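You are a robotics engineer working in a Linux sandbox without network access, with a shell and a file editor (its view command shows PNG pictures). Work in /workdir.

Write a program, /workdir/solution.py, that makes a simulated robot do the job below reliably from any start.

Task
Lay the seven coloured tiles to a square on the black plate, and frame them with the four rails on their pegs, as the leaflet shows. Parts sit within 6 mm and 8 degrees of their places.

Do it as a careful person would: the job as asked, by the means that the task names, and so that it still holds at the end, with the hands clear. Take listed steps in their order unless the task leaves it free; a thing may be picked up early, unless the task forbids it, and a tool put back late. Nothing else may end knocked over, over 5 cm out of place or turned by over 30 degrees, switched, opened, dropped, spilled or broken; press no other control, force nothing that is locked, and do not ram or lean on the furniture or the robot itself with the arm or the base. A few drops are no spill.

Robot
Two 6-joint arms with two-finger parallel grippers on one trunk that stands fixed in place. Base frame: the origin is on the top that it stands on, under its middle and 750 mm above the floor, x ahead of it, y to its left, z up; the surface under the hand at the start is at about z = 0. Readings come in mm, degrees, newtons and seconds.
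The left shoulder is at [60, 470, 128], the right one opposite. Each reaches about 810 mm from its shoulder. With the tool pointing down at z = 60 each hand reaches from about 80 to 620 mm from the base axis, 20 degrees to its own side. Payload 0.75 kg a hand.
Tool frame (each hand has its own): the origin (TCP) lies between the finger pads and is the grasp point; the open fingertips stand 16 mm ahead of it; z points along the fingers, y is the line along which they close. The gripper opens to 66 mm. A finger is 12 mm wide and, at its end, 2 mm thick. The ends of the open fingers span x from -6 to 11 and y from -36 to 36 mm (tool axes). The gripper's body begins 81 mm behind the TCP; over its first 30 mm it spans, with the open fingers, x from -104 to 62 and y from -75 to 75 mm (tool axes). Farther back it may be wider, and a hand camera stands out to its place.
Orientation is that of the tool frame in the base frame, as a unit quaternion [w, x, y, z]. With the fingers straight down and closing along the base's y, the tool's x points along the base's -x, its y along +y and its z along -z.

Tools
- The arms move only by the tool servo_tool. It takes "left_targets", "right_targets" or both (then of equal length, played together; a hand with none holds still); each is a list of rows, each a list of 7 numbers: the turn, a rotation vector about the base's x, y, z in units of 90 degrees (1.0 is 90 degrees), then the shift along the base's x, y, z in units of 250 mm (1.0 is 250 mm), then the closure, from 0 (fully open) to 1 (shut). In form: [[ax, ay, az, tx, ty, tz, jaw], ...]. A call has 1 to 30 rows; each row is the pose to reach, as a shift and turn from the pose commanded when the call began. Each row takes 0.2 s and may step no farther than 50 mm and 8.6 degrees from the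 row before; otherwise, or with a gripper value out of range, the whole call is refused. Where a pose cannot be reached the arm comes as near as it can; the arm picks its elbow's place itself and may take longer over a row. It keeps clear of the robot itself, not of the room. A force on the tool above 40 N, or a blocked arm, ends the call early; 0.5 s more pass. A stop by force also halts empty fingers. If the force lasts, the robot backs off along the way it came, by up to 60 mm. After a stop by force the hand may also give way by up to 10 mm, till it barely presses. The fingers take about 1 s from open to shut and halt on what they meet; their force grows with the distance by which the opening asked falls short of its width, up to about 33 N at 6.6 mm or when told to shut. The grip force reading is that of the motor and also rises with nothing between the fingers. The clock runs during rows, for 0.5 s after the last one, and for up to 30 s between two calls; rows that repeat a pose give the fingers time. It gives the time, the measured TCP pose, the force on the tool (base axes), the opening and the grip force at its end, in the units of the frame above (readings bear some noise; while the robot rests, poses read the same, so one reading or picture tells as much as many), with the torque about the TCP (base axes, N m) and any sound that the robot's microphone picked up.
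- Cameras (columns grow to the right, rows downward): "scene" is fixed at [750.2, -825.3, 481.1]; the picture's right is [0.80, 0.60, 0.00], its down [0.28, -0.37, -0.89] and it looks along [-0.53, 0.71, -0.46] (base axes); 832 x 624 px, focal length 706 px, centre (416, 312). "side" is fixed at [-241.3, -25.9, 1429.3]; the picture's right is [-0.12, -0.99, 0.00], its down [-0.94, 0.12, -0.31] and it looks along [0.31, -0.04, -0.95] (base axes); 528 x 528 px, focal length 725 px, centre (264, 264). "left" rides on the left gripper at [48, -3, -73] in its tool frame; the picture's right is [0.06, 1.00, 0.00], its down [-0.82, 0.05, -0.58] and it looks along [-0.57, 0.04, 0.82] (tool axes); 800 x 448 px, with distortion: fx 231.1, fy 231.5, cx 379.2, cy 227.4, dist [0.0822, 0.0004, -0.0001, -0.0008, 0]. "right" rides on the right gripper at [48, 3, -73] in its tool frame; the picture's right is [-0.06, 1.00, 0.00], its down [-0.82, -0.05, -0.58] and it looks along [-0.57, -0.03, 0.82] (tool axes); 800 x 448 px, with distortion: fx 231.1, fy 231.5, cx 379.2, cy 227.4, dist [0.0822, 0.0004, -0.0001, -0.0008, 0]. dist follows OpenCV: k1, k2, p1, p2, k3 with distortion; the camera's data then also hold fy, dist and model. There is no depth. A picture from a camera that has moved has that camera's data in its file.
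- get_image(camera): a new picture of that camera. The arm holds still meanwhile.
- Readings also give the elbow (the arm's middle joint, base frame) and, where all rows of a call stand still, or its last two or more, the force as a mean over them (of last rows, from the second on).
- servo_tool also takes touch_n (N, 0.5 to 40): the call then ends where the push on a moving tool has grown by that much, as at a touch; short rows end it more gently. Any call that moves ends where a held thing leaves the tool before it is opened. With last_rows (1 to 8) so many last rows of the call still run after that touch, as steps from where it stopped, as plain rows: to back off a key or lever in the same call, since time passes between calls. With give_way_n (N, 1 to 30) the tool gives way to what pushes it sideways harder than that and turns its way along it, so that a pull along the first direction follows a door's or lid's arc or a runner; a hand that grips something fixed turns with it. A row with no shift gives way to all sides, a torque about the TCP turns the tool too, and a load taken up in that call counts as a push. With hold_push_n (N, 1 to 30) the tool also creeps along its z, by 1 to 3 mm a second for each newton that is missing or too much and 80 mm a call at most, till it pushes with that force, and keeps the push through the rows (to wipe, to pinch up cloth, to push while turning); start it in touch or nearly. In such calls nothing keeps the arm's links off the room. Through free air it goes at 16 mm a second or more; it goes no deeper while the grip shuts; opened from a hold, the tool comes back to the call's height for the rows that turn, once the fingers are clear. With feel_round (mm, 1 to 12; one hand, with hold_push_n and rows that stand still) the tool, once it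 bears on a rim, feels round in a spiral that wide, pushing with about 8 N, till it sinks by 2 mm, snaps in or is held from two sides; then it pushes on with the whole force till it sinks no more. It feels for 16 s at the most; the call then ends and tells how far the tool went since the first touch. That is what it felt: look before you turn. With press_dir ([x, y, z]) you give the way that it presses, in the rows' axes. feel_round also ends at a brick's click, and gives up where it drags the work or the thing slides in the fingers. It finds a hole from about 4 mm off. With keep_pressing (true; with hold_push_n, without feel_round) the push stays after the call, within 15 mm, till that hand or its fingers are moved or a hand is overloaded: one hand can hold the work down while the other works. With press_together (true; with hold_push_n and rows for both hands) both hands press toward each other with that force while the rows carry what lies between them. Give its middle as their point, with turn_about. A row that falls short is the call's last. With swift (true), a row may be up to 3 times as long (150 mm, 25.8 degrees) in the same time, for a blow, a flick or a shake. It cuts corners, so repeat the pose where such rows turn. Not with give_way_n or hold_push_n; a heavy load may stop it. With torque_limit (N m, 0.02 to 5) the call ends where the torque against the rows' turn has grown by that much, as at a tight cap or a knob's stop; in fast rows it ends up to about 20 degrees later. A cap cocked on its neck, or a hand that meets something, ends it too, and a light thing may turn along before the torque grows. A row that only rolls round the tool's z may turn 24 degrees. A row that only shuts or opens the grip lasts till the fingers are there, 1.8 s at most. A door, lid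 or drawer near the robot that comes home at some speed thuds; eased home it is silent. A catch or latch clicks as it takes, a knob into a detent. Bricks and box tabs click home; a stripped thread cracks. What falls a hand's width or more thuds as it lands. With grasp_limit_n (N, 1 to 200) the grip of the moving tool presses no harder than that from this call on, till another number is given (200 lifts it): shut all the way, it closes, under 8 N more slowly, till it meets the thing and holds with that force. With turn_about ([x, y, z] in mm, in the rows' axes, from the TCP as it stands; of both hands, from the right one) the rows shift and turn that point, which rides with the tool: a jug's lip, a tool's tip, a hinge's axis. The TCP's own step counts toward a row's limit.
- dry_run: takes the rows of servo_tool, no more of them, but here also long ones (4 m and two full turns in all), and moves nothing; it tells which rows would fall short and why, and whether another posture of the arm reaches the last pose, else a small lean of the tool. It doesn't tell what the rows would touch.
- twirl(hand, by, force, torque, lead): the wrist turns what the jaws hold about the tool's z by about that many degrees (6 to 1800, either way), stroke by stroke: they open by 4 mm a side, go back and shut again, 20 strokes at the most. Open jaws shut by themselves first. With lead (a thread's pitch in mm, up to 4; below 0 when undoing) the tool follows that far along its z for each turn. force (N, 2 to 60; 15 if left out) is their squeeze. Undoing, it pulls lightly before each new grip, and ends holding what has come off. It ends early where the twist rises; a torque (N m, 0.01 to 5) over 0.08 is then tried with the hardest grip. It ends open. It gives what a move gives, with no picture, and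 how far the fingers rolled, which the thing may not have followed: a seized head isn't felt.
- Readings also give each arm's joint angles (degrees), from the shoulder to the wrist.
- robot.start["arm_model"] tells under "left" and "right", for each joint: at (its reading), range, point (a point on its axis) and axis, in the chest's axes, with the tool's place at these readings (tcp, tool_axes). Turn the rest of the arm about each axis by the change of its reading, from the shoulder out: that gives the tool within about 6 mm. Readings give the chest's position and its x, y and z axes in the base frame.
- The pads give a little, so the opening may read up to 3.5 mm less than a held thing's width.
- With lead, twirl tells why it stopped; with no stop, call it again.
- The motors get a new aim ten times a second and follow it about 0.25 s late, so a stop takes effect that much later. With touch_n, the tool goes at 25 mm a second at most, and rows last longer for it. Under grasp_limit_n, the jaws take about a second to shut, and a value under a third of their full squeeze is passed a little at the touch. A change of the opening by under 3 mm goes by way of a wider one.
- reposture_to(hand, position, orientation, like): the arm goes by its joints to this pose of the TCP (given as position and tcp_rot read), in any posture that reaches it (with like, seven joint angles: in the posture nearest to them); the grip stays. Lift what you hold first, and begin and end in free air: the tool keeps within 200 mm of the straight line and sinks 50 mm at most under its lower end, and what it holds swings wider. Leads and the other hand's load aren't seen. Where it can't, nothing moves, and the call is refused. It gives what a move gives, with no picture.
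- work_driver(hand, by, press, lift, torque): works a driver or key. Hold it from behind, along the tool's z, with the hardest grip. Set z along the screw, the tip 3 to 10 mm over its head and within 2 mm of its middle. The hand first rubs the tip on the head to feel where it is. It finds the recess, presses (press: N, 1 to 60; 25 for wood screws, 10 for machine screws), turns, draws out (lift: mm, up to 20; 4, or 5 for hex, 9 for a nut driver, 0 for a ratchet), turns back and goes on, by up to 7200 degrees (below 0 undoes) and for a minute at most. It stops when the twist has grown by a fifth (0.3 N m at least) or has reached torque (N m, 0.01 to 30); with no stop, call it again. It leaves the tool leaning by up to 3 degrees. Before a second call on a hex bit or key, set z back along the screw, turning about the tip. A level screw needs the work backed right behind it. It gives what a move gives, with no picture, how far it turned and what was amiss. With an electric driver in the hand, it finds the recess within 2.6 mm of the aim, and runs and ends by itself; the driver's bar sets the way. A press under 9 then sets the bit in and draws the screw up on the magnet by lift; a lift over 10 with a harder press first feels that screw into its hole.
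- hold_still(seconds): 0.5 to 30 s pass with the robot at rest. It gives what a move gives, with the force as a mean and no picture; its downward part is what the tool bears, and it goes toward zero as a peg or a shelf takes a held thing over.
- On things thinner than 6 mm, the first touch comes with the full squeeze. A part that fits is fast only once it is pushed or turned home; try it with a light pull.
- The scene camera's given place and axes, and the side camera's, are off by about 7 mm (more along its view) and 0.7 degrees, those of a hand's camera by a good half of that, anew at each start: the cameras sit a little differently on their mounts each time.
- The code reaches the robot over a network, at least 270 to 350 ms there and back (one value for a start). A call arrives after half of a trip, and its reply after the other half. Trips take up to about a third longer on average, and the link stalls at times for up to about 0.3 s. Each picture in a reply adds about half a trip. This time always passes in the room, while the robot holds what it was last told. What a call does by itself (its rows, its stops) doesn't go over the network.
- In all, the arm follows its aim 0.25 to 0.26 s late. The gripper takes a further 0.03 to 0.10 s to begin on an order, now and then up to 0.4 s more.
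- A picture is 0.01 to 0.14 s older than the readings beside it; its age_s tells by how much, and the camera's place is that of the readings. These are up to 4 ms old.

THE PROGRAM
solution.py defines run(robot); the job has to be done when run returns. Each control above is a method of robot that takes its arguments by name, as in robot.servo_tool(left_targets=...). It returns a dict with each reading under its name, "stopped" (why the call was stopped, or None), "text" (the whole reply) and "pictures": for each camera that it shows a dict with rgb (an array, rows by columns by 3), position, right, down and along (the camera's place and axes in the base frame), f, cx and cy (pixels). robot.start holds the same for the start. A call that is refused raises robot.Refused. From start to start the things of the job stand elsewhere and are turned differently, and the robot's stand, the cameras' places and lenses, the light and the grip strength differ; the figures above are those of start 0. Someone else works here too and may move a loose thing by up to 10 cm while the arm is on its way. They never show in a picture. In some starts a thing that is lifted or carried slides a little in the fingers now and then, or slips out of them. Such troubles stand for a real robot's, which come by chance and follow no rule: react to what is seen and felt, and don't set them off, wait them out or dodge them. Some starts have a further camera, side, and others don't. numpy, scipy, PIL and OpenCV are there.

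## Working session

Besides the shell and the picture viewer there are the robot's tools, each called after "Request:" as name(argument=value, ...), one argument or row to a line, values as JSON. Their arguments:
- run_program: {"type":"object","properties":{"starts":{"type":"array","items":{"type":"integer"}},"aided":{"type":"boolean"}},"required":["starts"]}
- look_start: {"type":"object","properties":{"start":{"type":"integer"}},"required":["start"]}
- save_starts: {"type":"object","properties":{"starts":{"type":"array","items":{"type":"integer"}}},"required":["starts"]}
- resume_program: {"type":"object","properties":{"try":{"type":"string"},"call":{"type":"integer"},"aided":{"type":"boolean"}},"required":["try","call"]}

Start 0 reads:
clock: 0.0
left_position: [288.2, 0.0, 210.5]
left_tcp_rot: [-0.004, 0.003, 1.0, 0.008]
left_wrist_force: [-1.4, 1.5, -0.3]
left_moment: [-0.04, -0.02, -0.03]
left_finger_gap: 65.9
left_grip_force: 0.1
left_joint angles: [64.1, 40.8, 0.0, 30.9, 0.0, 109.3, 63.8]
left_elbow: [165.1, 253.0, 316.0]
right_position: [368.8, -449.8, 308.9]
right_tcp_rot: [-0.007, -0.001, 1.0, 0.0]
right_wrist_force: [0.0, -0.4, 0.0]
right_moment: [0.02, -0.02, 0.02]
right_finger_gap: 65.9
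right_grip_force: 0.0
right_joint angles: [3.7, -7.1, 0.0, 82.5, 0.1, 105.4, 3.6]
right_elbow: [81.9, -469.2, 433.2]
chest position: [-0.1, 0.1, 128.0]
chest axes: [[1.0, -0.0002, 0.0], [0.0002, 1.0, 0.0], [0.0, 0.0, 1.0]]
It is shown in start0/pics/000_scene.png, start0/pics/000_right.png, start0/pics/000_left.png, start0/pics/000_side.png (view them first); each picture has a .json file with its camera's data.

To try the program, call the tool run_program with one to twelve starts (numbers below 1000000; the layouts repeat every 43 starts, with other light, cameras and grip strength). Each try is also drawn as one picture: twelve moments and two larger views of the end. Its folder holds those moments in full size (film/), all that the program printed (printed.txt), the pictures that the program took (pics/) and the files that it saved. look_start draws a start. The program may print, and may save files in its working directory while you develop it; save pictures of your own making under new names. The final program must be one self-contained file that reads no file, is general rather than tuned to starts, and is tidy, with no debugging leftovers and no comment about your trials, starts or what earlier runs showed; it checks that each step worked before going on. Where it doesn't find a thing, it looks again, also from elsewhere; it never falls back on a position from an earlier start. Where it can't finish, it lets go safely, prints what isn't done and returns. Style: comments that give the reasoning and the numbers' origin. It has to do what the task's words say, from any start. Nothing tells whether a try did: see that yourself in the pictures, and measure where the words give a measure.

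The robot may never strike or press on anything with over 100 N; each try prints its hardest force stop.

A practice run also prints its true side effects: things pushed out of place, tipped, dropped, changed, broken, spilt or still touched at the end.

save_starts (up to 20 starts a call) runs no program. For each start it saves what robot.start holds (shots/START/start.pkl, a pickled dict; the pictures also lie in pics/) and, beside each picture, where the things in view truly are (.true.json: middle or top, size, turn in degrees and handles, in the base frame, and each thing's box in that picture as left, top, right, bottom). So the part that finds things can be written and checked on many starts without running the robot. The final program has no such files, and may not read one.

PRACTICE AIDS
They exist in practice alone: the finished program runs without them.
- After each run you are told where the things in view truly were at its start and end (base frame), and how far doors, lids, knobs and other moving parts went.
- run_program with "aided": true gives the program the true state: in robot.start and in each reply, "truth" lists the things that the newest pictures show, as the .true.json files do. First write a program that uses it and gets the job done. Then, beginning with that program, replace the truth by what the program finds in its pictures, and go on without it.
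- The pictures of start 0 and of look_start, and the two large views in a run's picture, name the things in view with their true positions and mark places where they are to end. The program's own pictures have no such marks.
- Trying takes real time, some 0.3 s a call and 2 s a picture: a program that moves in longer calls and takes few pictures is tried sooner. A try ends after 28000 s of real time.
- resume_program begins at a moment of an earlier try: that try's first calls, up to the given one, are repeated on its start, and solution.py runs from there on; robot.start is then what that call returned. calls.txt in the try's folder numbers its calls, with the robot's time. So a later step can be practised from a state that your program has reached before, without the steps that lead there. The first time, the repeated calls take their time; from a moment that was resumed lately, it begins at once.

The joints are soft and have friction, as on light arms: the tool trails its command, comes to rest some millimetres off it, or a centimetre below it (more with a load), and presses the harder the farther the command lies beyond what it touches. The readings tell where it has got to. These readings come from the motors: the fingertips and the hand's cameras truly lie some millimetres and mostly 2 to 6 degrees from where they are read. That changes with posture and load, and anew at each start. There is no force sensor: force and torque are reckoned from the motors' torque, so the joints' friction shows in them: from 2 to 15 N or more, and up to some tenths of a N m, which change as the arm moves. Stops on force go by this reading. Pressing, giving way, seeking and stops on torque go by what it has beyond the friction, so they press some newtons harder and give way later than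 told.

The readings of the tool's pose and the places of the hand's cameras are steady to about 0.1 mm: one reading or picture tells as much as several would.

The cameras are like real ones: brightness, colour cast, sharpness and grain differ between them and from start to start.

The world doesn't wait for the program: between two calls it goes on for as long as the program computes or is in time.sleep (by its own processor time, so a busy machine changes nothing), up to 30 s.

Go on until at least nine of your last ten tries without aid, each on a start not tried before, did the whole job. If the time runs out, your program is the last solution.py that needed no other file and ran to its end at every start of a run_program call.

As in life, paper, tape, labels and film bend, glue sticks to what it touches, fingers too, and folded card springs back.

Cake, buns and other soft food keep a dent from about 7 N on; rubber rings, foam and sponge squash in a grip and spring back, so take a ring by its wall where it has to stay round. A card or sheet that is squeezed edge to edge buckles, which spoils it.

```bash
cd /workdir; ls -laR . | head -60; cat start0/pics/*.json; nproc; free -g; python3 -c "import cv2, scipy, numpy; print(cv2.__version__, scipy.__version__, numpy.__version__)"
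```

```text
.:
total 16
drwxr-xr-x  4 agent agent 4096 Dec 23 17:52 .
drwxr-xr-x 22 root  root  4096 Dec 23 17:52 ..
drwxr-xr-x  2 agent agent 4096 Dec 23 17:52 pics
drwxr-xr-x  3 agent agent 4096 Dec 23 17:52 start0

./pics:
total 8
drwxr-xr-x 2 agent agent 4096 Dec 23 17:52 .
drwxr-xr-x 4 agent agent 4096 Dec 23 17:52 ..

./start0:
total 12
drwxr-xr-x 3 agent agent 4096 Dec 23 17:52 .
drwxr-xr-x 4 agent agent 4096 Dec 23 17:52 ..
drwxr-xr-x 2 agent agent 4096 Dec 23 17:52 pics

./start0/pics:
total 2220
drwxr-xr-x 2 agent agent   4096 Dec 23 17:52 .
drwxr-xr-x 3 agent agent   4096 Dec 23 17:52 ..
-rw-r--r-- 1 agent agent    271 Jan  1  1970 000_left.json
-rw-r--r-- 1 agent agent 534058 Jan  1  1970 000_left.png
-rw-r--r-- 1 agent agent    275 Jan  1  1970 000_right.json
-rw-r--r-- 1 agent agent 487587 Jan  1  1970 000_right.png
-rw-r--r-- 1 agent agent    195 Jan  1  1970 000_scene.json
-rw-r--r-- 1 agent agent 788500 Jan  1  1970 000_scene.png
-rw-r--r-- 1 agent agent    197 Jan  1  1970 000_side.json
-rw-r--r-- 1 agent agent 429821 Jan  1  1970 000_side.png
{"position": [241.4, -4.2, 283.7], "right": [-0.0553, 0.9984, 0.0179], "down": [0.823, 0.0353, 0.567], "along": [0.5654, 0.0461, -0.8235], "f": 231.1, "cx": 379.2, "cy": 227.4, "fy": 231.5, "dist": [0.0822, 0.0004, -0.0001, -0.0008, 0], "model": "radial", "age_s": 0.074}{"position": [323.6, -447.9, 382.0], "right": [0.0581, 0.9983, 0.0012], "down": [0.8258, -0.0488, 0.5619], "along": [0.561, -0.0318, -0.8272], "f": 231.1, "cx": 379.2, "cy": 227.4, "fy": 231.5, "dist": [0.0822, 0.0004, -0.0001, -0.0008, 0], "model": "radial", "age_s": 0.094}{"position": [750.2, -825.3, 481.1], "right": [0.7989, 0.6015, 0.0], "down": [0.2777, -0.3688, -0.8871], "along": [-0.5336, 0.7087, -0.4616], "f": 706.1, "cx": 416.0, "cy": 312.0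, "age_s": 0.073}{"position": [-241.3, -25.9, 1429.3], "right": [-0.1224, -0.9925, 0.0], "down": [-0.944, 0.1165, -0.3086], "along": [0.3063, -0.0378, -0.9512], "f": 725.3, "cx": 264.0, "cy": 264.0, "age_s": 0.085}2
               total        used        free      shared  buff/cache   available
Mem:               3           0           3           0           0           3
Swap:              0           0           0
4.12.0 1.16.1 2.3.5
```

View /workdir/start0/pics/000_scene.png

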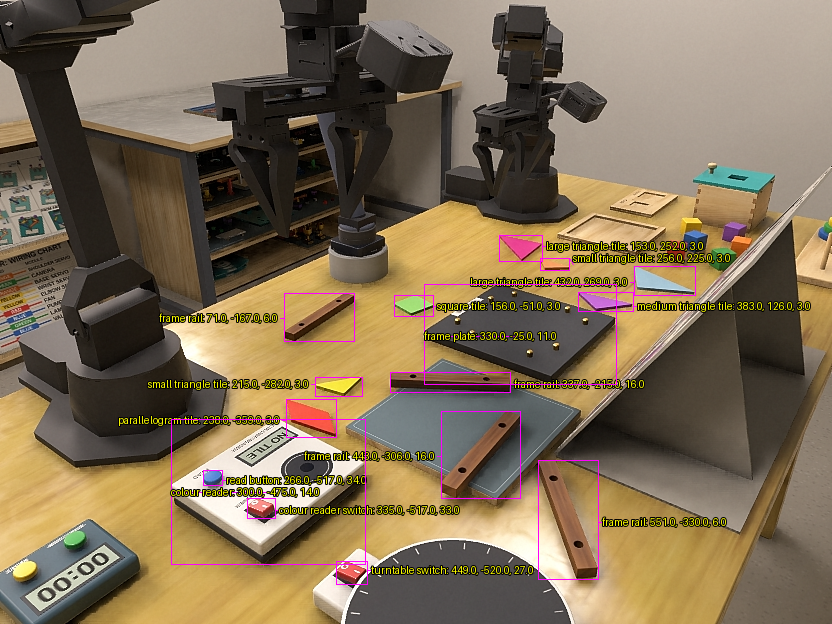

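View /workdir/start0/pics/000_right.png

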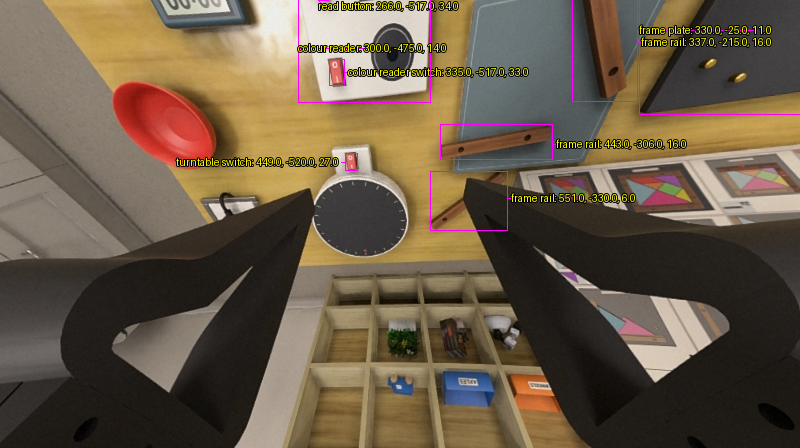

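View /workdir/start0/pics/000_left.png

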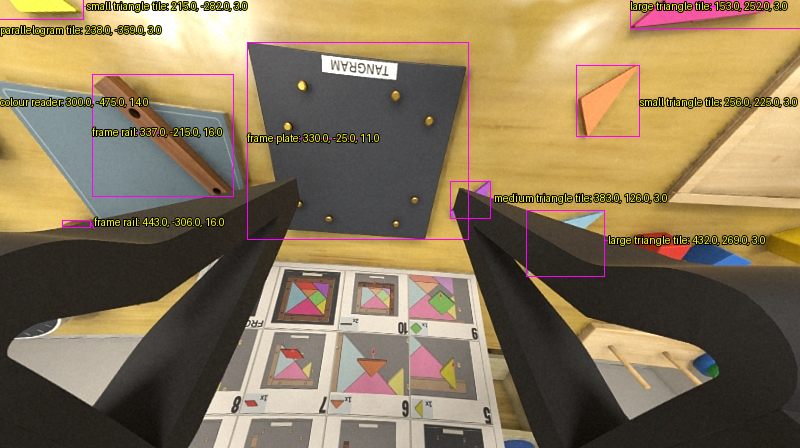

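View /workdir/start0/pics/000_side.png

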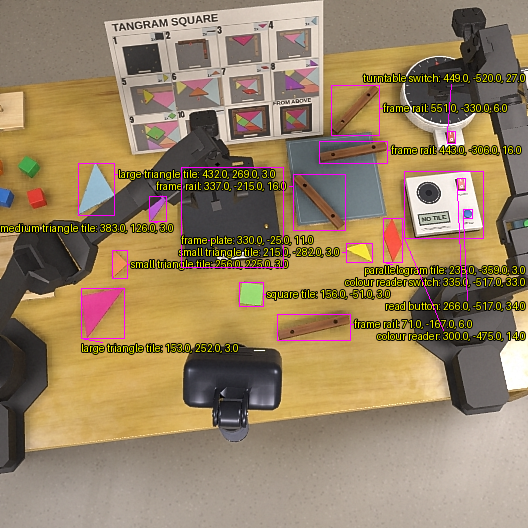

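Request:
save_starts(
  starts=[0,1,2,3,4,5,6,7,8,9,10,11,12,13,14,15,16,17,18,19],
)

```text
shots/0: start.pkl, pics/000_scene.true.json, pics/000_right.true.json, pics/000_left.true.json, pics/000_side.true.json
shots/1: start.pkl, pics/000_scene.true.json, pics/000_right.true.json, pics/000_left.true.json, pics/000_side.true.json
shots/2: start.pkl, pics/000_scene.true.json, pics/000_right.true.json, pics/000_left.true.json, pics/000_side.true.json
shots/3: start.pkl, pics/000_scene.true.json, pics/000_right.true.json, pics/000_left.true.json, pics/000_side.true.json
shots/4: start.pkl, pics/000_scene.true.json, pics/000_right.true.json, pics/000_left.true.json, pics/000_side.true.json
shots/5: start.pkl, pics/000_scene.true.json, pics/000_right.true.json, pics/000_left.true.json, pics/000_side.true.json
shots/6: start.pkl, pics/000_scene.true.json, pics/000_right.true.json, pics/000_left.true.json, pics/000_side.true.json
shots/7: start.pkl, pics/000_scene.true.json, pics/000_right.true.json, pics/000_left.true.json, pics/000_side.true.json
shots/8: start.pkl, pics/000_scene.true.json, pics/000_right.true.json, pics/000_left.true.json, pics/000_side.true.json
shots/9: start.pkl, pics/000_scene.true.json, pics/000_right.true.json, pics/000_left.true.json, pics/000_side.true.json
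shots/10: start.pkl, pics/000_scene.true.json, pics/000_right.true.json, pics/000_left.true.json, pics/000_side.true.json
shots/11: start.pkl, pics/000_scene.true.json, pics/000_right.true.json, pics/000_left.true.json, pics/000_side.true.json
shots/12: start.pkl, pics/000_scene.true.json, pics/000_right.true.json, pics/000_left.true.json, pics/000_side.true.json
shots/13: start.pkl, pics/000_scene.true.json, pics/000_right.true.json, pics/000_left.true.json, pics/000_side.true.json
shots/14: start.pkl, pics/000_scene.true.json, pics/000_right.true.json, pics/000_left.true.json, pics/000_side.true.json
shots/15: start.pkl, pics/000_scene.true.json, pics/000_right.true.json, pics/000_left.true.json, pics/000_side.true.json
shots/16: start.pkl, pics/000_scene.true.json, pics/000_right.true.json, pics/000_left.true.json, pics/000_side.true.json
shots/17: start.pkl, pics/000_scene.true.json, pics/000_right.true.json, pics/000_left.true.json, pics/000_side.true.json
shots/18: start.pkl, pics/000_scene.true.json, pics/000_right.true.json, pics/000_left.true.json, pics/000_side.true.json
shots/19: start.pkl, pics/000_scene.true.json, pics/000_right.true.json, pics/000_left.true.json, pics/000_side.true.json
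```

Request:
look_start(
  start=1,
)

```text
clock: 0.0
left_position: [288.7, -2.9, 210.7]
left_tcp_rot: [-0.003, 0.002, 1.0, 0.008]
left_wrist_force: [-0.8, -0.8, 0.1]
left_moment: [-0.02, 0.0, 0.02]
left_finger_gap: 66.1
left_grip_force: 0.1
left_joint angles: [64.2, 42.4, 0.0, 28.0, 0.0, 110.6, 63.9]
left_elbow: [166.8, 248.0, 309.8]
right_position: [320.4, -406.9, 281.4]
right_tcp_rot: [-0.007, -0.001, 1.0, -0.001]
right_wrist_force: [0.0, -0.9, 1.2]
right_moment: [0.01, -0.02, 0.01]
right_finger_gap: 66.1
right_grip_force: 0.0
right_joint angles: [13.6, -16.0, 0.0, 96.7, 0.1, 100.1, 13.4]
right_elbow: [35.1, -475.9, 432.9]
chest position: [0.1, 0.1, 128.1]
chest axes: [[1.0, 0.0, 0.0], [0.0, 1.0, 0.0], [0.0, 0.0, 1.0]]
pictures: runs/002_start1/pics/000_scene.png, runs/002_start1/pics/000_right.png, runs/002_start1/pics/000_left.png, runs/002_start1/pics/000_side.png
```

Request:
save_starts(
  starts=[20,21,22,23,24,25,26,27,28,29,30,31,32,33,34,35,36,37,38,39],
)

```text
shots/20: start.pkl, pics/000_scene.true.json, pics/000_right.true.json, pics/000_left.true.json, pics/000_side.true.json
shots/21: start.pkl, pics/000_scene.true.json, pics/000_right.true.json, pics/000_left.true.json, pics/000_side.true.json
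shots/22: start.pkl, pics/000_scene.true.json, pics/000_right.true.json, pics/000_left.true.json, pics/000_side.true.json
shots/23: start.pkl, pics/000_scene.true.json, pics/000_right.true.json, pics/000_left.true.json, pics/000_side.true.json
shots/24: start.pkl, pics/000_scene.true.json, pics/000_right.true.json, pics/000_left.true.json, pics/000_side.true.json
shots/25: start.pkl, pics/000_scene.true.json, pics/000_right.true.json, pics/000_left.true.json, pics/000_side.true.json
shots/26: start.pkl, pics/000_scene.true.json, pics/000_right.true.json, pics/000_left.true.json, pics/000_side.true.json
shots/27: start.pkl, pics/000_scene.true.json, pics/000_right.true.json, pics/000_left.true.json, pics/000_side.true.json
shots/28: start.pkl, pics/000_scene.true.json, pics/000_right.true.json, pics/000_left.true.json, pics/000_side.true.json
shots/29: start.pkl, pics/000_scene.true.json, pics/000_right.true.json, pics/000_left.true.json, pics/000_side.true.json
shots/30: start.pkl, pics/000_scene.true.json, pics/000_right.true.json, pics/000_left.true.json, pics/000_side.true.json
shots/31: start.pkl, pics/000_scene.true.json, pics/000_right.true.json, pics/000_left.true.json, pics/000_side.true.json
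shots/32: start.pkl, pics/000_scene.true.json, pics/000_right.true.json, pics/000_left.true.json, pics/000_side.true.json
shots/33: start.pkl, pics/000_scene.true.json, pics/000_right.true.json, pics/000_left.true.json, pics/000_side.true.json
shots/34: start.pkl, pics/000_scene.true.json, pics/000_right.true.json, pics/000_left.true.json, pics/000_side.true.json
shots/35: start.pkl, pics/000_scene.true.json, pics/000_right.true.json, pics/000_left.true.json, pics/000_side.true.json
shots/36: start.pkl, pics/000_scene.true.json, pics/000_right.true.json, pics/000_left.true.json, pics/000_side.true.json
shots/37: start.pkl, pics/000_scene.true.json, pics/000_right.true.json, pics/000_left.true.json, pics/000_side.true.json
shots/38: start.pkl, pics/000_scene.true.json, pics/000_right.true.json, pics/000_left.true.json, pics/000_side.true.json
shots/39: start.pkl, pics/000_scene.true.json, pics/000_right.true.json, pics/000_left.true.json, pics/000_side.true.json
```

```bash
cd /workdir; ls -R shots/0 runs; for c in scene side left right; do cat shots/0/pics/000_$c.true.json; echo; done; python3 -c "
import pickle
d=pickle.load(open('shots/0/start.pkl','rb'))
for k,v in d.items():
    if k=='pictures':
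        for c,p in v.items(): print(c,{a:(b.shape if hasattr(b,'shape') and b.size>20 else b) for a,b in p.items()})
    else: print(k,repr(v))
"
```

```text
runs:
002_start1

runs/002_start1:
pics

runs/002_start1/pics:
000_left.json
000_left.png
000_right.json
000_right.png
000_scene.json
000_scene.png
000_side.json
000_side.png

shots/0:
pics
start.pkl

shots/0/pics:
000_left.json
000_left.png
000_left.true.json
000_right.json
000_right.png
000_right.true.json
000_scene.json
000_scene.png
000_scene.true.json
000_side.json
000_side.png
000_side.true.json
{"time_s": 0.0, "things": [{"name": "frame rail", "centre": [71.0, -167.0, 6.0], "size": [146.0, 18.0, 12.0], "yaw": 96.0, "tilt": 0, "foot_top_z": [0.0, 12.0], "box": [284, 293, 354, 341]}, {"name": "frame rail", "centre": [337.0, -215.0, 16.0], "size": [146.0, 18.0, 12.0], "yaw": -147.0, "tilt": 0, "foot_top_z": [10.0, 22.0], "box": [390, 372, 510, 392]}, {"name": "frame rail", "centre": [443.0, -306.0, 16.0], "size": [146.0, 18.0, 12.0], "yaw": 94.0, "tilt": 0, "foot_top_z": [10.0, 22.0], "box": [441, 411, 520, 498]}, {"name": "frame rail", "centre": [551.0, -330.0, 6.0], "size": [146.0, 18.0, 12.0], "yaw": 132.0, "tilt": 0, "foot_top_z": [0.0, 12.0], "box": [538, 460, 598, 579]}, {"name": "large triangle tile", "centre": [153.0, 252.0, 3.0], "size": [89.0, 98.0, 5.0], "yaw": 89.0, "tilt": 0, "foot_top_z": [0.0, 5.0], "box": [499, 235, 542, 261]}, {"name": "large triangle tile", "centre": [432.0, 269.0, 3.0], "size": [89.0, 98.0, 5.0], "yaw": -72.0, "tilt": 0, "foot_top_z": [0.0, 5.0], "box": [634, 266, 695, 295]}, {"name": "small triangle tile", "centre": [215.0, -282.0, 3.0], "size": [49.0, 44.0, 5.0], "yaw": -86.0, "tilt": 0, "foot_top_z": [0.0, 5.0], "box": [315, 377, 362, 396]}, {"name": "small triangle tile",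 "centre": [256.0, 225.0, 3.0], "size": [44.0, 49.0, 5.0], "yaw": 123.0, "tilt": 0, "foot_top_z": [0.0, 5.0], "box": [540, 258, 569, 270]}, {"name": "parallelogram tile", "centre": [238.0, -359.0, 3.0], "size": [35.0, 97.0, 5.0], "yaw": -87.0, "tilt": 0, "foot_top_z": [0.0, 5.0], "box": [286, 399, 336, 437]}, {"name": "medium triangle tile", "centre": [383.0, 126.0, 3.0], "size": [49.0, 88.0, 5.0], "yaw": -90.0, "tilt": 0, "foot_top_z": [0.0, 5.0], "box": [578, 292, 633, 311]}, {"name": "square tile", "centre": [156.0, -51.0, 3.0], "size": [45.0, 45.0, 5.0], "yaw": 166.0, "tilt": 0, "foot_top_z": [0.0, 5.0], "box": [394, 295, 433, 316]}, {"name": "frame plate", "centre": [330.0, -25.0, 11.0], "size": [200.0, 200.0, 22.0], "yaw": -90.0, "tilt": 0, "foot_top_z": [0.0, 22.0], "box": [424, 284, 616, 384]}, {"name": "colour reader switch", "centre": [335.0, -517.0, 33.0], "handles": [[334.0, -517.0, 36.0]], "moves": "turns", "axis": [0.0, 1.0, 0.0], "pivot": [335.0, -517.0, 31.0], "now": -12.0, "shut_open": [-12.0, 12.0], "box": [247, 498, 275, 518]}, {"name": "turntable switch", "centre": [449.0, -520.0, 27.0], "handles": [[448.0, -520.0, 30.0]], "moves": "turns", "axis": [0.0, 1.0, 0.0], "pivot": [449.0, -520.0, 25.0], "now": -12.0, "shut_open": [-12.0, 12.0], "box": [336, 561, 367, 584]}, {"name": "read button", "centre": [266.0, -517.0, 34.0], "handles": [[266.0, -517.0, 36.0]], "moves": "slides", "axis": [0.0, 0.0, -1.0], "now": -0.0, "shut_open": [0.0, 3.0], "box": [203, 470, 222, 485]}, {"name": "colour reader", "centre": [300.0, -475.0, 14.0], "size": [140.0, 130.0, 28.0], "yaw": -90.0, "tilt": 0, "foot_top_z": [0.0, 28.0], "box": [171, 419, 365, 564]}]}
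{"time_s": 0.0, "things": [{"name": "frame rail", "centre": [71.0, -167.0, 6.0], "size": [146.0, 18.0, 12.0], "yaw": 96.0, "tilt": 0, "foot_top_z": [0.0, 12.0], "box": [277, 314, 350, 340]}, {"name": "frame rail", "centre": [337.0, -215.0, 16.0], "size": [146.0, 18.0, 12.0], "yaw": -147.0, "tilt": 0, "foot_top_z": [10.0, 22.0], "box": [293, 174, 345, 230]}, {"name": "frame rail", "centre": [443.0, -306.0, 16.0], "size": [146.0, 18.0, 12.0], "yaw": 94.0, "tilt": 0, "foot_top_z": [10.0, 22.0], "box": [319, 141, 387, 163]}, {"name": "frame rail", "centre": [551.0, -330.0, 6.0], "size": [146.0, 18.0, 12.0], "yaw": 132.0, "tilt": 0, "foot_top_z": [0.0, 12.0], "box": [331, 85, 379, 135]}, {"name": "large triangle tile", "centre": [153.0, 252.0, 3.0], "size": [89.0, 98.0, 5.0], "yaw": 89.0, "tilt": 0, "foot_top_z": [0.0, 5.0], "box": [81, 288, 124, 338]}, {"name": "large triangle tile", "centre": [432.0, 269.0, 3.0], "size": [89.0, 98.0, 5.0], "yaw": -72.0, "tilt": 0, "foot_top_z": [0.0, 5.0], "box": [78, 163, 114, 215]}, {"name": "small triangle tile", "centre": [215.0, -282.0, 3.0], "size": [49.0, 44.0, 5.0], "yaw": -86.0, "tilt": 0, "foot_top_z": [0.0, 5.0], "box": [346, 243, 372, 262]}, {"name": "small triangle tile", "centre": [256.0, 225.0, 3.0], "size": [44.0, 49.0, 5.0], "yaw": 123.0, "tilt": 0, "foot_top_z": [0.0, 5.0], "box": [112, 250, 127, 278]}, {"name": "parallelogram tile", "centre": [238.0, -359.0, 3.0], "size": [35.0, 97.0, 5.0], "yaw": -87.0, "tilt": 0, "foot_top_z": [0.0, 5.0], "box": [383, 218, 402, 262]}, {"name": "medium triangle tile", "centre": [383.0, 126.0, 3.0], "size": [49.0, 88.0, 5.0], "yaw": -90.0, "tilt": 0, "foot_top_z": [0.0, 5.0], "box": [149, 196, 166, 221]}, {"name": "square tile", "centre": [156.0, -51.0, 3.0], "size": [45.0, 45.0, 5.0], "yaw":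 166.0, "tilt": 0, "foot_top_z": [0.0, 5.0], "box": [239, 282, 263, 306]}, {"name": "frame plate", "centre": [330.0, -25.0, 11.0], "size": [200.0, 200.0, 22.0], "yaw": -90.0, "tilt": 0, "foot_top_z": [0.0, 22.0], "box": [181, 167, 283, 267]}, {"name": "colour reader switch", "centre": [335.0, -517.0, 33.0], "handles": [[334.0, -517.0, 36.0]], "moves": "turns", "axis": [0.0, 1.0, 0.0], "pivot": [335.0, -517.0, 31.0], "now": -12.0, "shut_open": [-12.0, 12.0], "box": [457, 178, 465, 190]}, {"name": "turntable switch", "centre": [449.0, -520.0, 27.0], "handles": [[448.0, -520.0, 30.0]], "moves": "turns", "axis": [0.0, 1.0, 0.0], "pivot": [449.0, -520.0, 25.0], "now": -12.0, "shut_open": [-12.0, 12.0], "box": [447, 131, 455, 143]}, {"name": "read button", "centre": [266.0, -517.0, 34.0], "handles": [[266.0, -517.0, 36.0]], "moves": "slides", "axis": [0.0, 0.0, -1.0], "now": -0.0, "shut_open": [0.0, 3.0], "box": [463, 209, 472, 218]}, {"name": "colour reader", "centre": [300.0, -475.0, 14.0], "size": [140.0, 130.0, 28.0], "yaw": -90.0, "tilt": 0, "foot_top_z": [0.0, 28.0], "box": [404, 171, 483, 238]}]}
{"time_s": 0.0, "things": [{"name": "frame rail", "centre": [71.0, -167.0, 6.0], "size": [146.0, 18.0, 12.0], "yaw": 96.0, "tilt": 0, "foot_top_z": [0.0, 12.0]}, {"name": "frame rail", "centre": [337.0, -215.0, 16.0], "size": [146.0, 18.0, 12.0], "yaw": -147.0, "tilt": 0, "foot_top_z": [10.0, 22.0], "box": [92, 74, 233, 196]}, {"name": "frame rail", "centre": [443.0, -306.0, 16.0], "size": [146.0, 18.0, 12.0], "yaw": 94.0, "tilt": 0, "foot_top_z": [10.0, 22.0], "box": [62, 220, 90, 227]}, {"name": "frame rail", "centre": [551.0, -330.0, 6.0], "size": [146.0, 18.0, 12.0], "yaw": 132.0, "tilt": 0, "foot_top_z": [0.0, 12.0]}, {"name": "large triangle tile", "centre": [153.0, 252.0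, 3.0], "size": [89.0, 98.0, 5.0], "yaw": 89.0, "tilt": 0, "foot_top_z": [0.0, 5.0], "box": [630, -40, 806, 28]}, {"name": "large triangle tile", "centre": [432.0, 269.0, 3.0], "size": [89.0, 98.0, 5.0], "yaw": -72.0, "tilt": 0, "foot_top_z": [0.0, 5.0], "box": [526, 210, 604, 276]}, {"name": "small triangle tile", "centre": [215.0, -282.0, 3.0], "size": [49.0, 44.0, 5.0], "yaw": -86.0, "tilt": 0, "foot_top_z": [0.0, 5.0], "box": [-20, -37, 83, 19]}, {"name": "small triangle tile", "centre": [256.0, 225.0, 3.0], "size": [44.0, 49.0, 5.0], "yaw": 123.0, "tilt": 0, "foot_top_z": [0.0, 5.0], "box": [576, 65, 639, 136]}, {"name": "parallelogram tile", "centre": [238.0, -359.0, 3.0], "size": [35.0, 97.0, 5.0], "yaw": -87.0, "tilt": 0, "foot_top_z": [0.0, 5.0], "box": [-117, -51, -17, 71]}, {"name": "medium triangle tile", "centre": [383.0, 126.0, 3.0], "size": [49.0, 88.0, 5.0], "yaw": -90.0, "tilt": 0, "foot_top_z": [0.0, 5.0], "box": [450, 181, 490, 218]}, {"name": "square tile", "centre": [156.0, -51.0, 3.0], "size": [45.0, 45.0, 5.0], "yaw": 166.0, "tilt": 0, "foot_top_z": [0.0, 5.0]}, {"name": "frame plate", "centre": [330.0, -25.0, 11.0], "size": [200.0, 200.0, 22.0], "yaw": -90.0, "tilt": 0, "foot_top_z": [0.0, 22.0], "box": [247, 42, 468, 239]}, {"name": "colour reader switch", "centre": [335.0, -517.0, 33.0], "handles": [[334.0, -517.0, 36.0]], "moves": "turns", "axis": [0.0, 1.0, 0.0], "pivot": [335.0, -517.0, 31.0], "now": -12.0, "shut_open": [-12.0, 12.0]}, {"name": "turntable switch", "centre": [449.0, -520.0, 27.0], "handles": [[448.0, -520.0, 30.0]], "moves": "turns", "axis": [0.0, 1.0, 0.0], "pivot": [449.0, -520.0, 25.0], "now": -12.0, "shut_open": [-12.0, 12.0]}, {"name": "read button", "centre": [266.0, -517.0, 34.0], "handles": [[266.0, -517.0, 36.0]], "moves":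 "slides", "axis": [0.0, 0.0, -1.0], "now": -0.0, "shut_open": [0.0, 3.0]}, {"name": "colour reader", "centre": [300.0, -475.0, 14.0], "size": [140.0, 130.0, 28.0], "yaw": -90.0, "tilt": 0, "foot_top_z": [0.0, 28.0], "box": [-102, 45, -1, 162]}]}
{"time_s": 0.0, "things": [{"name": "frame rail", "centre": [71.0, -167.0, 6.0], "size": [146.0, 18.0, 12.0], "yaw": 96.0, "tilt": 0, "foot_top_z": [0.0, 12.0]}, {"name": "frame rail", "centre": [337.0, -215.0, 16.0], "size": [146.0, 18.0, 12.0], "yaw": -147.0, "tilt": 0, "foot_top_z": [10.0, 22.0], "box": [572, -18, 637, 101]}, {"name": "frame rail", "centre": [443.0, -306.0, 16.0], "size": [146.0, 18.0, 12.0], "yaw": 94.0, "tilt": 0, "foot_top_z": [10.0, 22.0], "box": [440, 124, 552, 159]}, {"name": "frame rail", "centre": [551.0, -330.0, 6.0], "size": [146.0, 18.0, 12.0], "yaw": 132.0, "tilt": 0, "foot_top_z": [0.0, 12.0], "box": [430, 171, 507, 230]}, {"name": "large triangle tile", "centre": [153.0, 252.0, 3.0], "size": [89.0, 98.0, 5.0], "yaw": 89.0, "tilt": 0, "foot_top_z": [0.0, 5.0]}, {"name": "large triangle tile", "centre": [432.0, 269.0, 3.0], "size": [89.0, 98.0, 5.0], "yaw": -72.0, "tilt": 0, "foot_top_z": [0.0, 5.0]}, {"name": "small triangle tile", "centre": [215.0, -282.0, 3.0], "size": [49.0, 44.0, 5.0], "yaw": -86.0, "tilt": 0, "foot_top_z": [0.0, 5.0]}, {"name": "small triangle tile", "centre": [256.0, 225.0, 3.0], "size": [44.0, 49.0, 5.0], "yaw": 123.0, "tilt": 0, "foot_top_z": [0.0, 5.0]}, {"name": "parallelogram tile", "centre": [238.0, -359.0, 3.0], "size": [35.0, 97.0, 5.0], "yaw": -87.0, "tilt": 0, "foot_top_z": [0.0, 5.0]}, {"name": "medium triangle tile", "centre": [383.0, 126.0, 3.0], "size": [49.0, 88.0, 5.0], "yaw": -90.0, "tilt": 0, "foot_top_z": [0.0, 5.0]}, {"name": "square tile", "centre": [156.0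, -51.0, 3.0], "size": [45.0, 45.0, 5.0], "yaw": 166.0, "tilt": 0, "foot_top_z": [0.0, 5.0]}, {"name": "frame plate", "centre": [330.0, -25.0, 11.0], "size": [200.0, 200.0, 22.0], "yaw": -90.0, "tilt": 0, "foot_top_z": [0.0, 22.0], "box": [639, -50, 873, 114]}, {"name": "colour reader switch", "centre": [335.0, -517.0, 33.0], "handles": [[334.0, -517.0, 36.0]], "moves": "turns", "axis": [0.0, 1.0, 0.0], "pivot": [335.0, -517.0, 31.0], "now": -12.0, "shut_open": [-12.0, 12.0], "box": [329, 59, 344, 85]}, {"name": "turntable switch", "centre": [449.0, -520.0, 27.0], "handles": [[448.0, -520.0, 30.0]], "moves": "turns", "axis": [0.0, 1.0, 0.0], "pivot": [449.0, -520.0, 25.0], "now": -12.0, "shut_open": [-12.0, 12.0], "box": [345, 153, 357, 170]}, {"name": "read button", "centre": [266.0, -517.0, 34.0], "handles": [[266.0, -517.0, 36.0]], "moves": "slides", "axis": [0.0, 0.0, -1.0], "now": -0.0, "shut_open": [0.0, 3.0], "box": [318, -3, 328, 0]}, {"name": "colour reader", "centre": [300.0, -475.0, 14.0], "size": [140.0, 130.0, 28.0], "yaw": -90.0, "tilt": 0, "foot_top_z": [0.0, 28.0], "box": [298, -3, 430, 102]}]}
stopped None
text 'clock: 0.0\nleft_position: [288.2, 0.0, 210.5]\nleft_tcp_rot: [-0.004, 0.003, 1.0, 0.008]\nleft_wrist_force: [-1.4, 1.5, -0.3]\nleft_moment: [-0.04, -0.02, -0.03]\nleft_finger_gap: 65.9\nleft_grip_force: 0.1\nleft_joint angles: [64.1, 40.8, 0.0, 30.9, 0.0, 109.3, 63.8]\nleft_elbow: [165.1, 253.0, 316.0]\nright_position: [368.8, -449.8, 308.9]\nright_tcp_rot: [-0.007, -0.001, 1.0, 0.0]\nright_wrist_force: [0.0, -0.4, 0.0]\nright_moment: [0.02, -0.02, 0.02]\nright_finger_gap: 65.9\nright_grip_force: 0.0\nright_joint angles: [3.7, -7.1, 0.0, 82.5, 0.1, 105.4, 3.6]\nright_elbow: [81.9, -469.2, 433.2]\nchest position: [-0.1, 0.1, 128.0]\nchest axes: [[1.0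, -0.0002, 0.0], [0.0002, 1.0, 0.0], [0.0, 0.0, 1.0]]'
clock 0.0
left_position [288.2, 0.0, 210.5]
left_tcp_rot [-0.004, 0.003, 1.0, 0.008]
left_wrist_force [-1.4, 1.5, -0.3]
left_moment [-0.04, -0.02, -0.03]
left_finger_gap 65.9
left_grip_force 0.1
left_joint angles [64.1, 40.8, 0.0, 30.9, 0.0, 109.3, 63.8]
left_elbow [165.1, 253.0, 316.0]
right_position [368.8, -449.8, 308.9]
right_tcp_rot [-0.007, -0.001, 1.0, 0.0]
right_wrist_force [0.0, -0.4, 0.0]
right_moment [0.02, -0.02, 0.02]
right_finger_gap 65.9
right_grip_force 0.0
right_joint angles [3.7, -7.1, 0.0, 82.5, 0.1, 105.4, 3.6]
right_elbow [81.9, -469.2, 433.2]
chest position [-0.1, 0.1, 128.0]
chest axes [[1.0, -0.0002, 0.0], [0.0002, 1.0, 0.0], [0.0, 0.0, 1.0]]
scene {'position': array([ 750.2, -825.3,  481.1]), 'right': array([0.7989, 0.6015, 0.    ]), 'down': array([ 0.2777, -0.3688, -0.8871]), 'along': array([-0.5336,  0.7087, -0.4616]), 'f': 706.1, 'cx': 416.0, 'cy': 312.0, 'age_s': 0.073, 'rgb': (624, 832, 3)}
right {'position': array([ 323.6, -447.9,  382. ]), 'right': array([0.0581, 0.9983, 0.0012]), 'down': array([ 0.8258, -0.0488,  0.5619]), 'along': array([ 0.561 , -0.0318, -0.8272]), 'f': 231.1, 'cx': 379.2, 'cy': 227.4, 'fy': 231.5, 'dist': array([ 0.0822,  0.0004, -0.0001, -0.0008,  0.    ]), 'model': 'radial', 'age_s': 0.094, 'rgb': (448, 800, 3)}
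left {'position': array([241.4,  -4.2, 283.7]), 'right': array([-0.0553,  0.9984,  0.0179]), 'down': array([0.823 , 0.0353, 0.567 ]), 'along': array([ 0.5654,  0.0461, -0.8235]), 'f': 231.1, 'cx': 379.2, 'cy': 227.4, 'fy': 231.5, 'dist': array([ 0.0822,  0.0004, -0.0001, -0.0008,  0.    ]), 'model': 'radial', 'age_s': 0.074, 'rgb': (448, 800, 3)}
side {'position': array([-241.3,  -25.9, 1429.3]), 'right': array([-0.1224, -0.9925,  0.    ]), 'down': array([-0.944 ,  0.1165, -0.3086]), 'along': array([ 0.3063, -0.0378, -0.9512]), 'f': 725.3, 'cx': 264.0, 'cy': 264.0, 'age_s': 0.085, 'rgb': (528, 528, 3)}
arm_model {'left': {'at': [64.09, 40.82, 0.0, 30.9, 0.05, 109.34, 63.79], 'range': [[-175.0, 175.0], [-104.0, 70.0], [0.0, 0.0], [2.0, 178.0], [-175.0, 175.0], [-105.0, 126.0], [-175.0, 175.0]], 'point': [[60.0, 470.0, -48.0], [60.0, 470.0, 0.0], [60.0, 470.0, 0.0], [165.4, 253.1, 188.1], [248.4, 82.3, 250.9], [289.8, -3.2, 282.2], [288.9, -1.4, 177.5]], 'axis': [[0.0, 0.0, -1.0], [0.8995, 0.4369, 0.0], [0.0, 0.0, 0.0], [0.8995, 0.4369, 0.0], [-0.4149, 0.8541, -0.3136], [0.8996, 0.4367, -0.0008], [0.0088, -0.0163, 0.9998]], 'slides': [False, False, False, False, False, False, False], 'tcp': [288.2, 0.1, 82.5], 'tool_axes': [[-1.0, 0.0047, 0.0081], [0.0048, 0.9999, 0.0162], [-0.008, 0.0163, -0.9998]]}, 'right': {'at': [3.67, -7.11, 0.0, 82.52, 0.1, 105.39, 3.57], 'range': [[-175.0, 175.0], [-104.0, 70.0], [0.0, 0.0], [2.0, 178.0], [-175.0, 175.0], [-105.0, 126.0], [-175.0, 175.0]], 'point': [[60.0, -470.0, -48.0], [60.0, -470.0, 0.0], [60.0, -470.0, 0.0], [81.9, -468.6, 305.1], [275.1, -456.2, 355.5], [371.7, -450.0, 380.6], [370.2, -449.9, 275.9]], 'axis': [[0.0, 0.0, 1.0], [-0.064, 0.998, 0.0], [0.0, 0.0, 0.0], [-0.064, 0.998, 0.0], [0.9658, 0.0619, 0.2518], [-0.0644, 0.9979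, 0.0017], [-0.0142, 0.0008, -0.9999]], 'slides': [False, False, False, False, False, False, False], 'tcp': [368.9, -449.9, 180.9], 'tool_axes': [[-0.9999, -0.0014, 0.0134], [-0.0014, 1.0, 0.0008], [-0.0134, 0.0008, -0.9999]]}}
```

View /workdir/runs/002_start1/pics/000_scene.png

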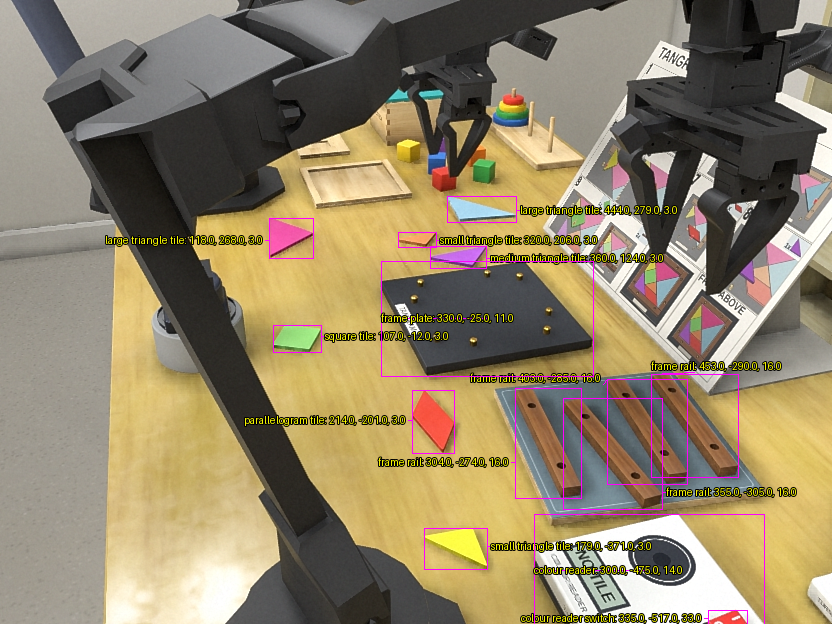

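View /workdir/runs/002_start1/pics/000_side.png

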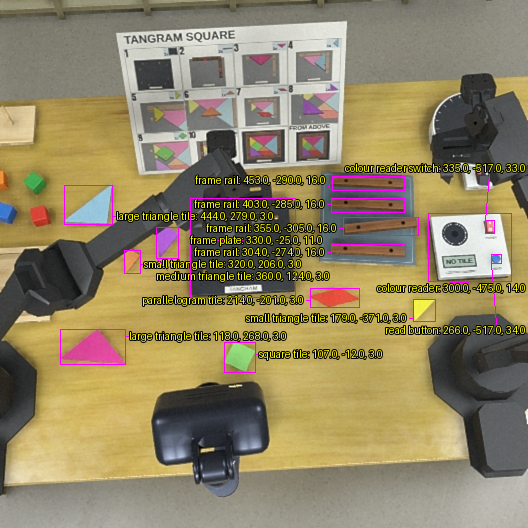

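Request:
save_starts(
  starts=[40,41,42,43,44,45,86,87],
)

```text
shots/40: start.pkl, pics/000_scene.true.json, pics/000_right.true.json, pics/000_left.true.json, pics/000_side.true.json
shots/41: start.pkl, pics/000_scene.true.json, pics/000_right.true.json, pics/000_left.true.json, pics/000_side.true.json
shots/42: start.pkl, pics/000_scene.true.json, pics/000_right.true.json, pics/000_left.true.json, pics/000_side.true.json
shots/43: start.pkl, pics/000_scene.true.json, pics/000_right.true.json, pics/000_left.true.json, pics/000_side.true.json
shots/44: start.pkl, pics/000_scene.true.json, pics/000_right.true.json, pics/000_left.true.json, pics/000_side.true.json
shots/45: start.pkl, pics/000_scene.true.json, pics/000_right.true.json, pics/000_left.true.json, pics/000_side.true.json
shots/86: start.pkl, pics/000_scene.true.json, pics/000_right.true.json, pics/000_left.true.json, pics/000_side.true.json
shots/87: start.pkl, pics/000_scene.true.json, pics/000_right.true.json, pics/000_left.true.json, pics/000_side.true.json
```

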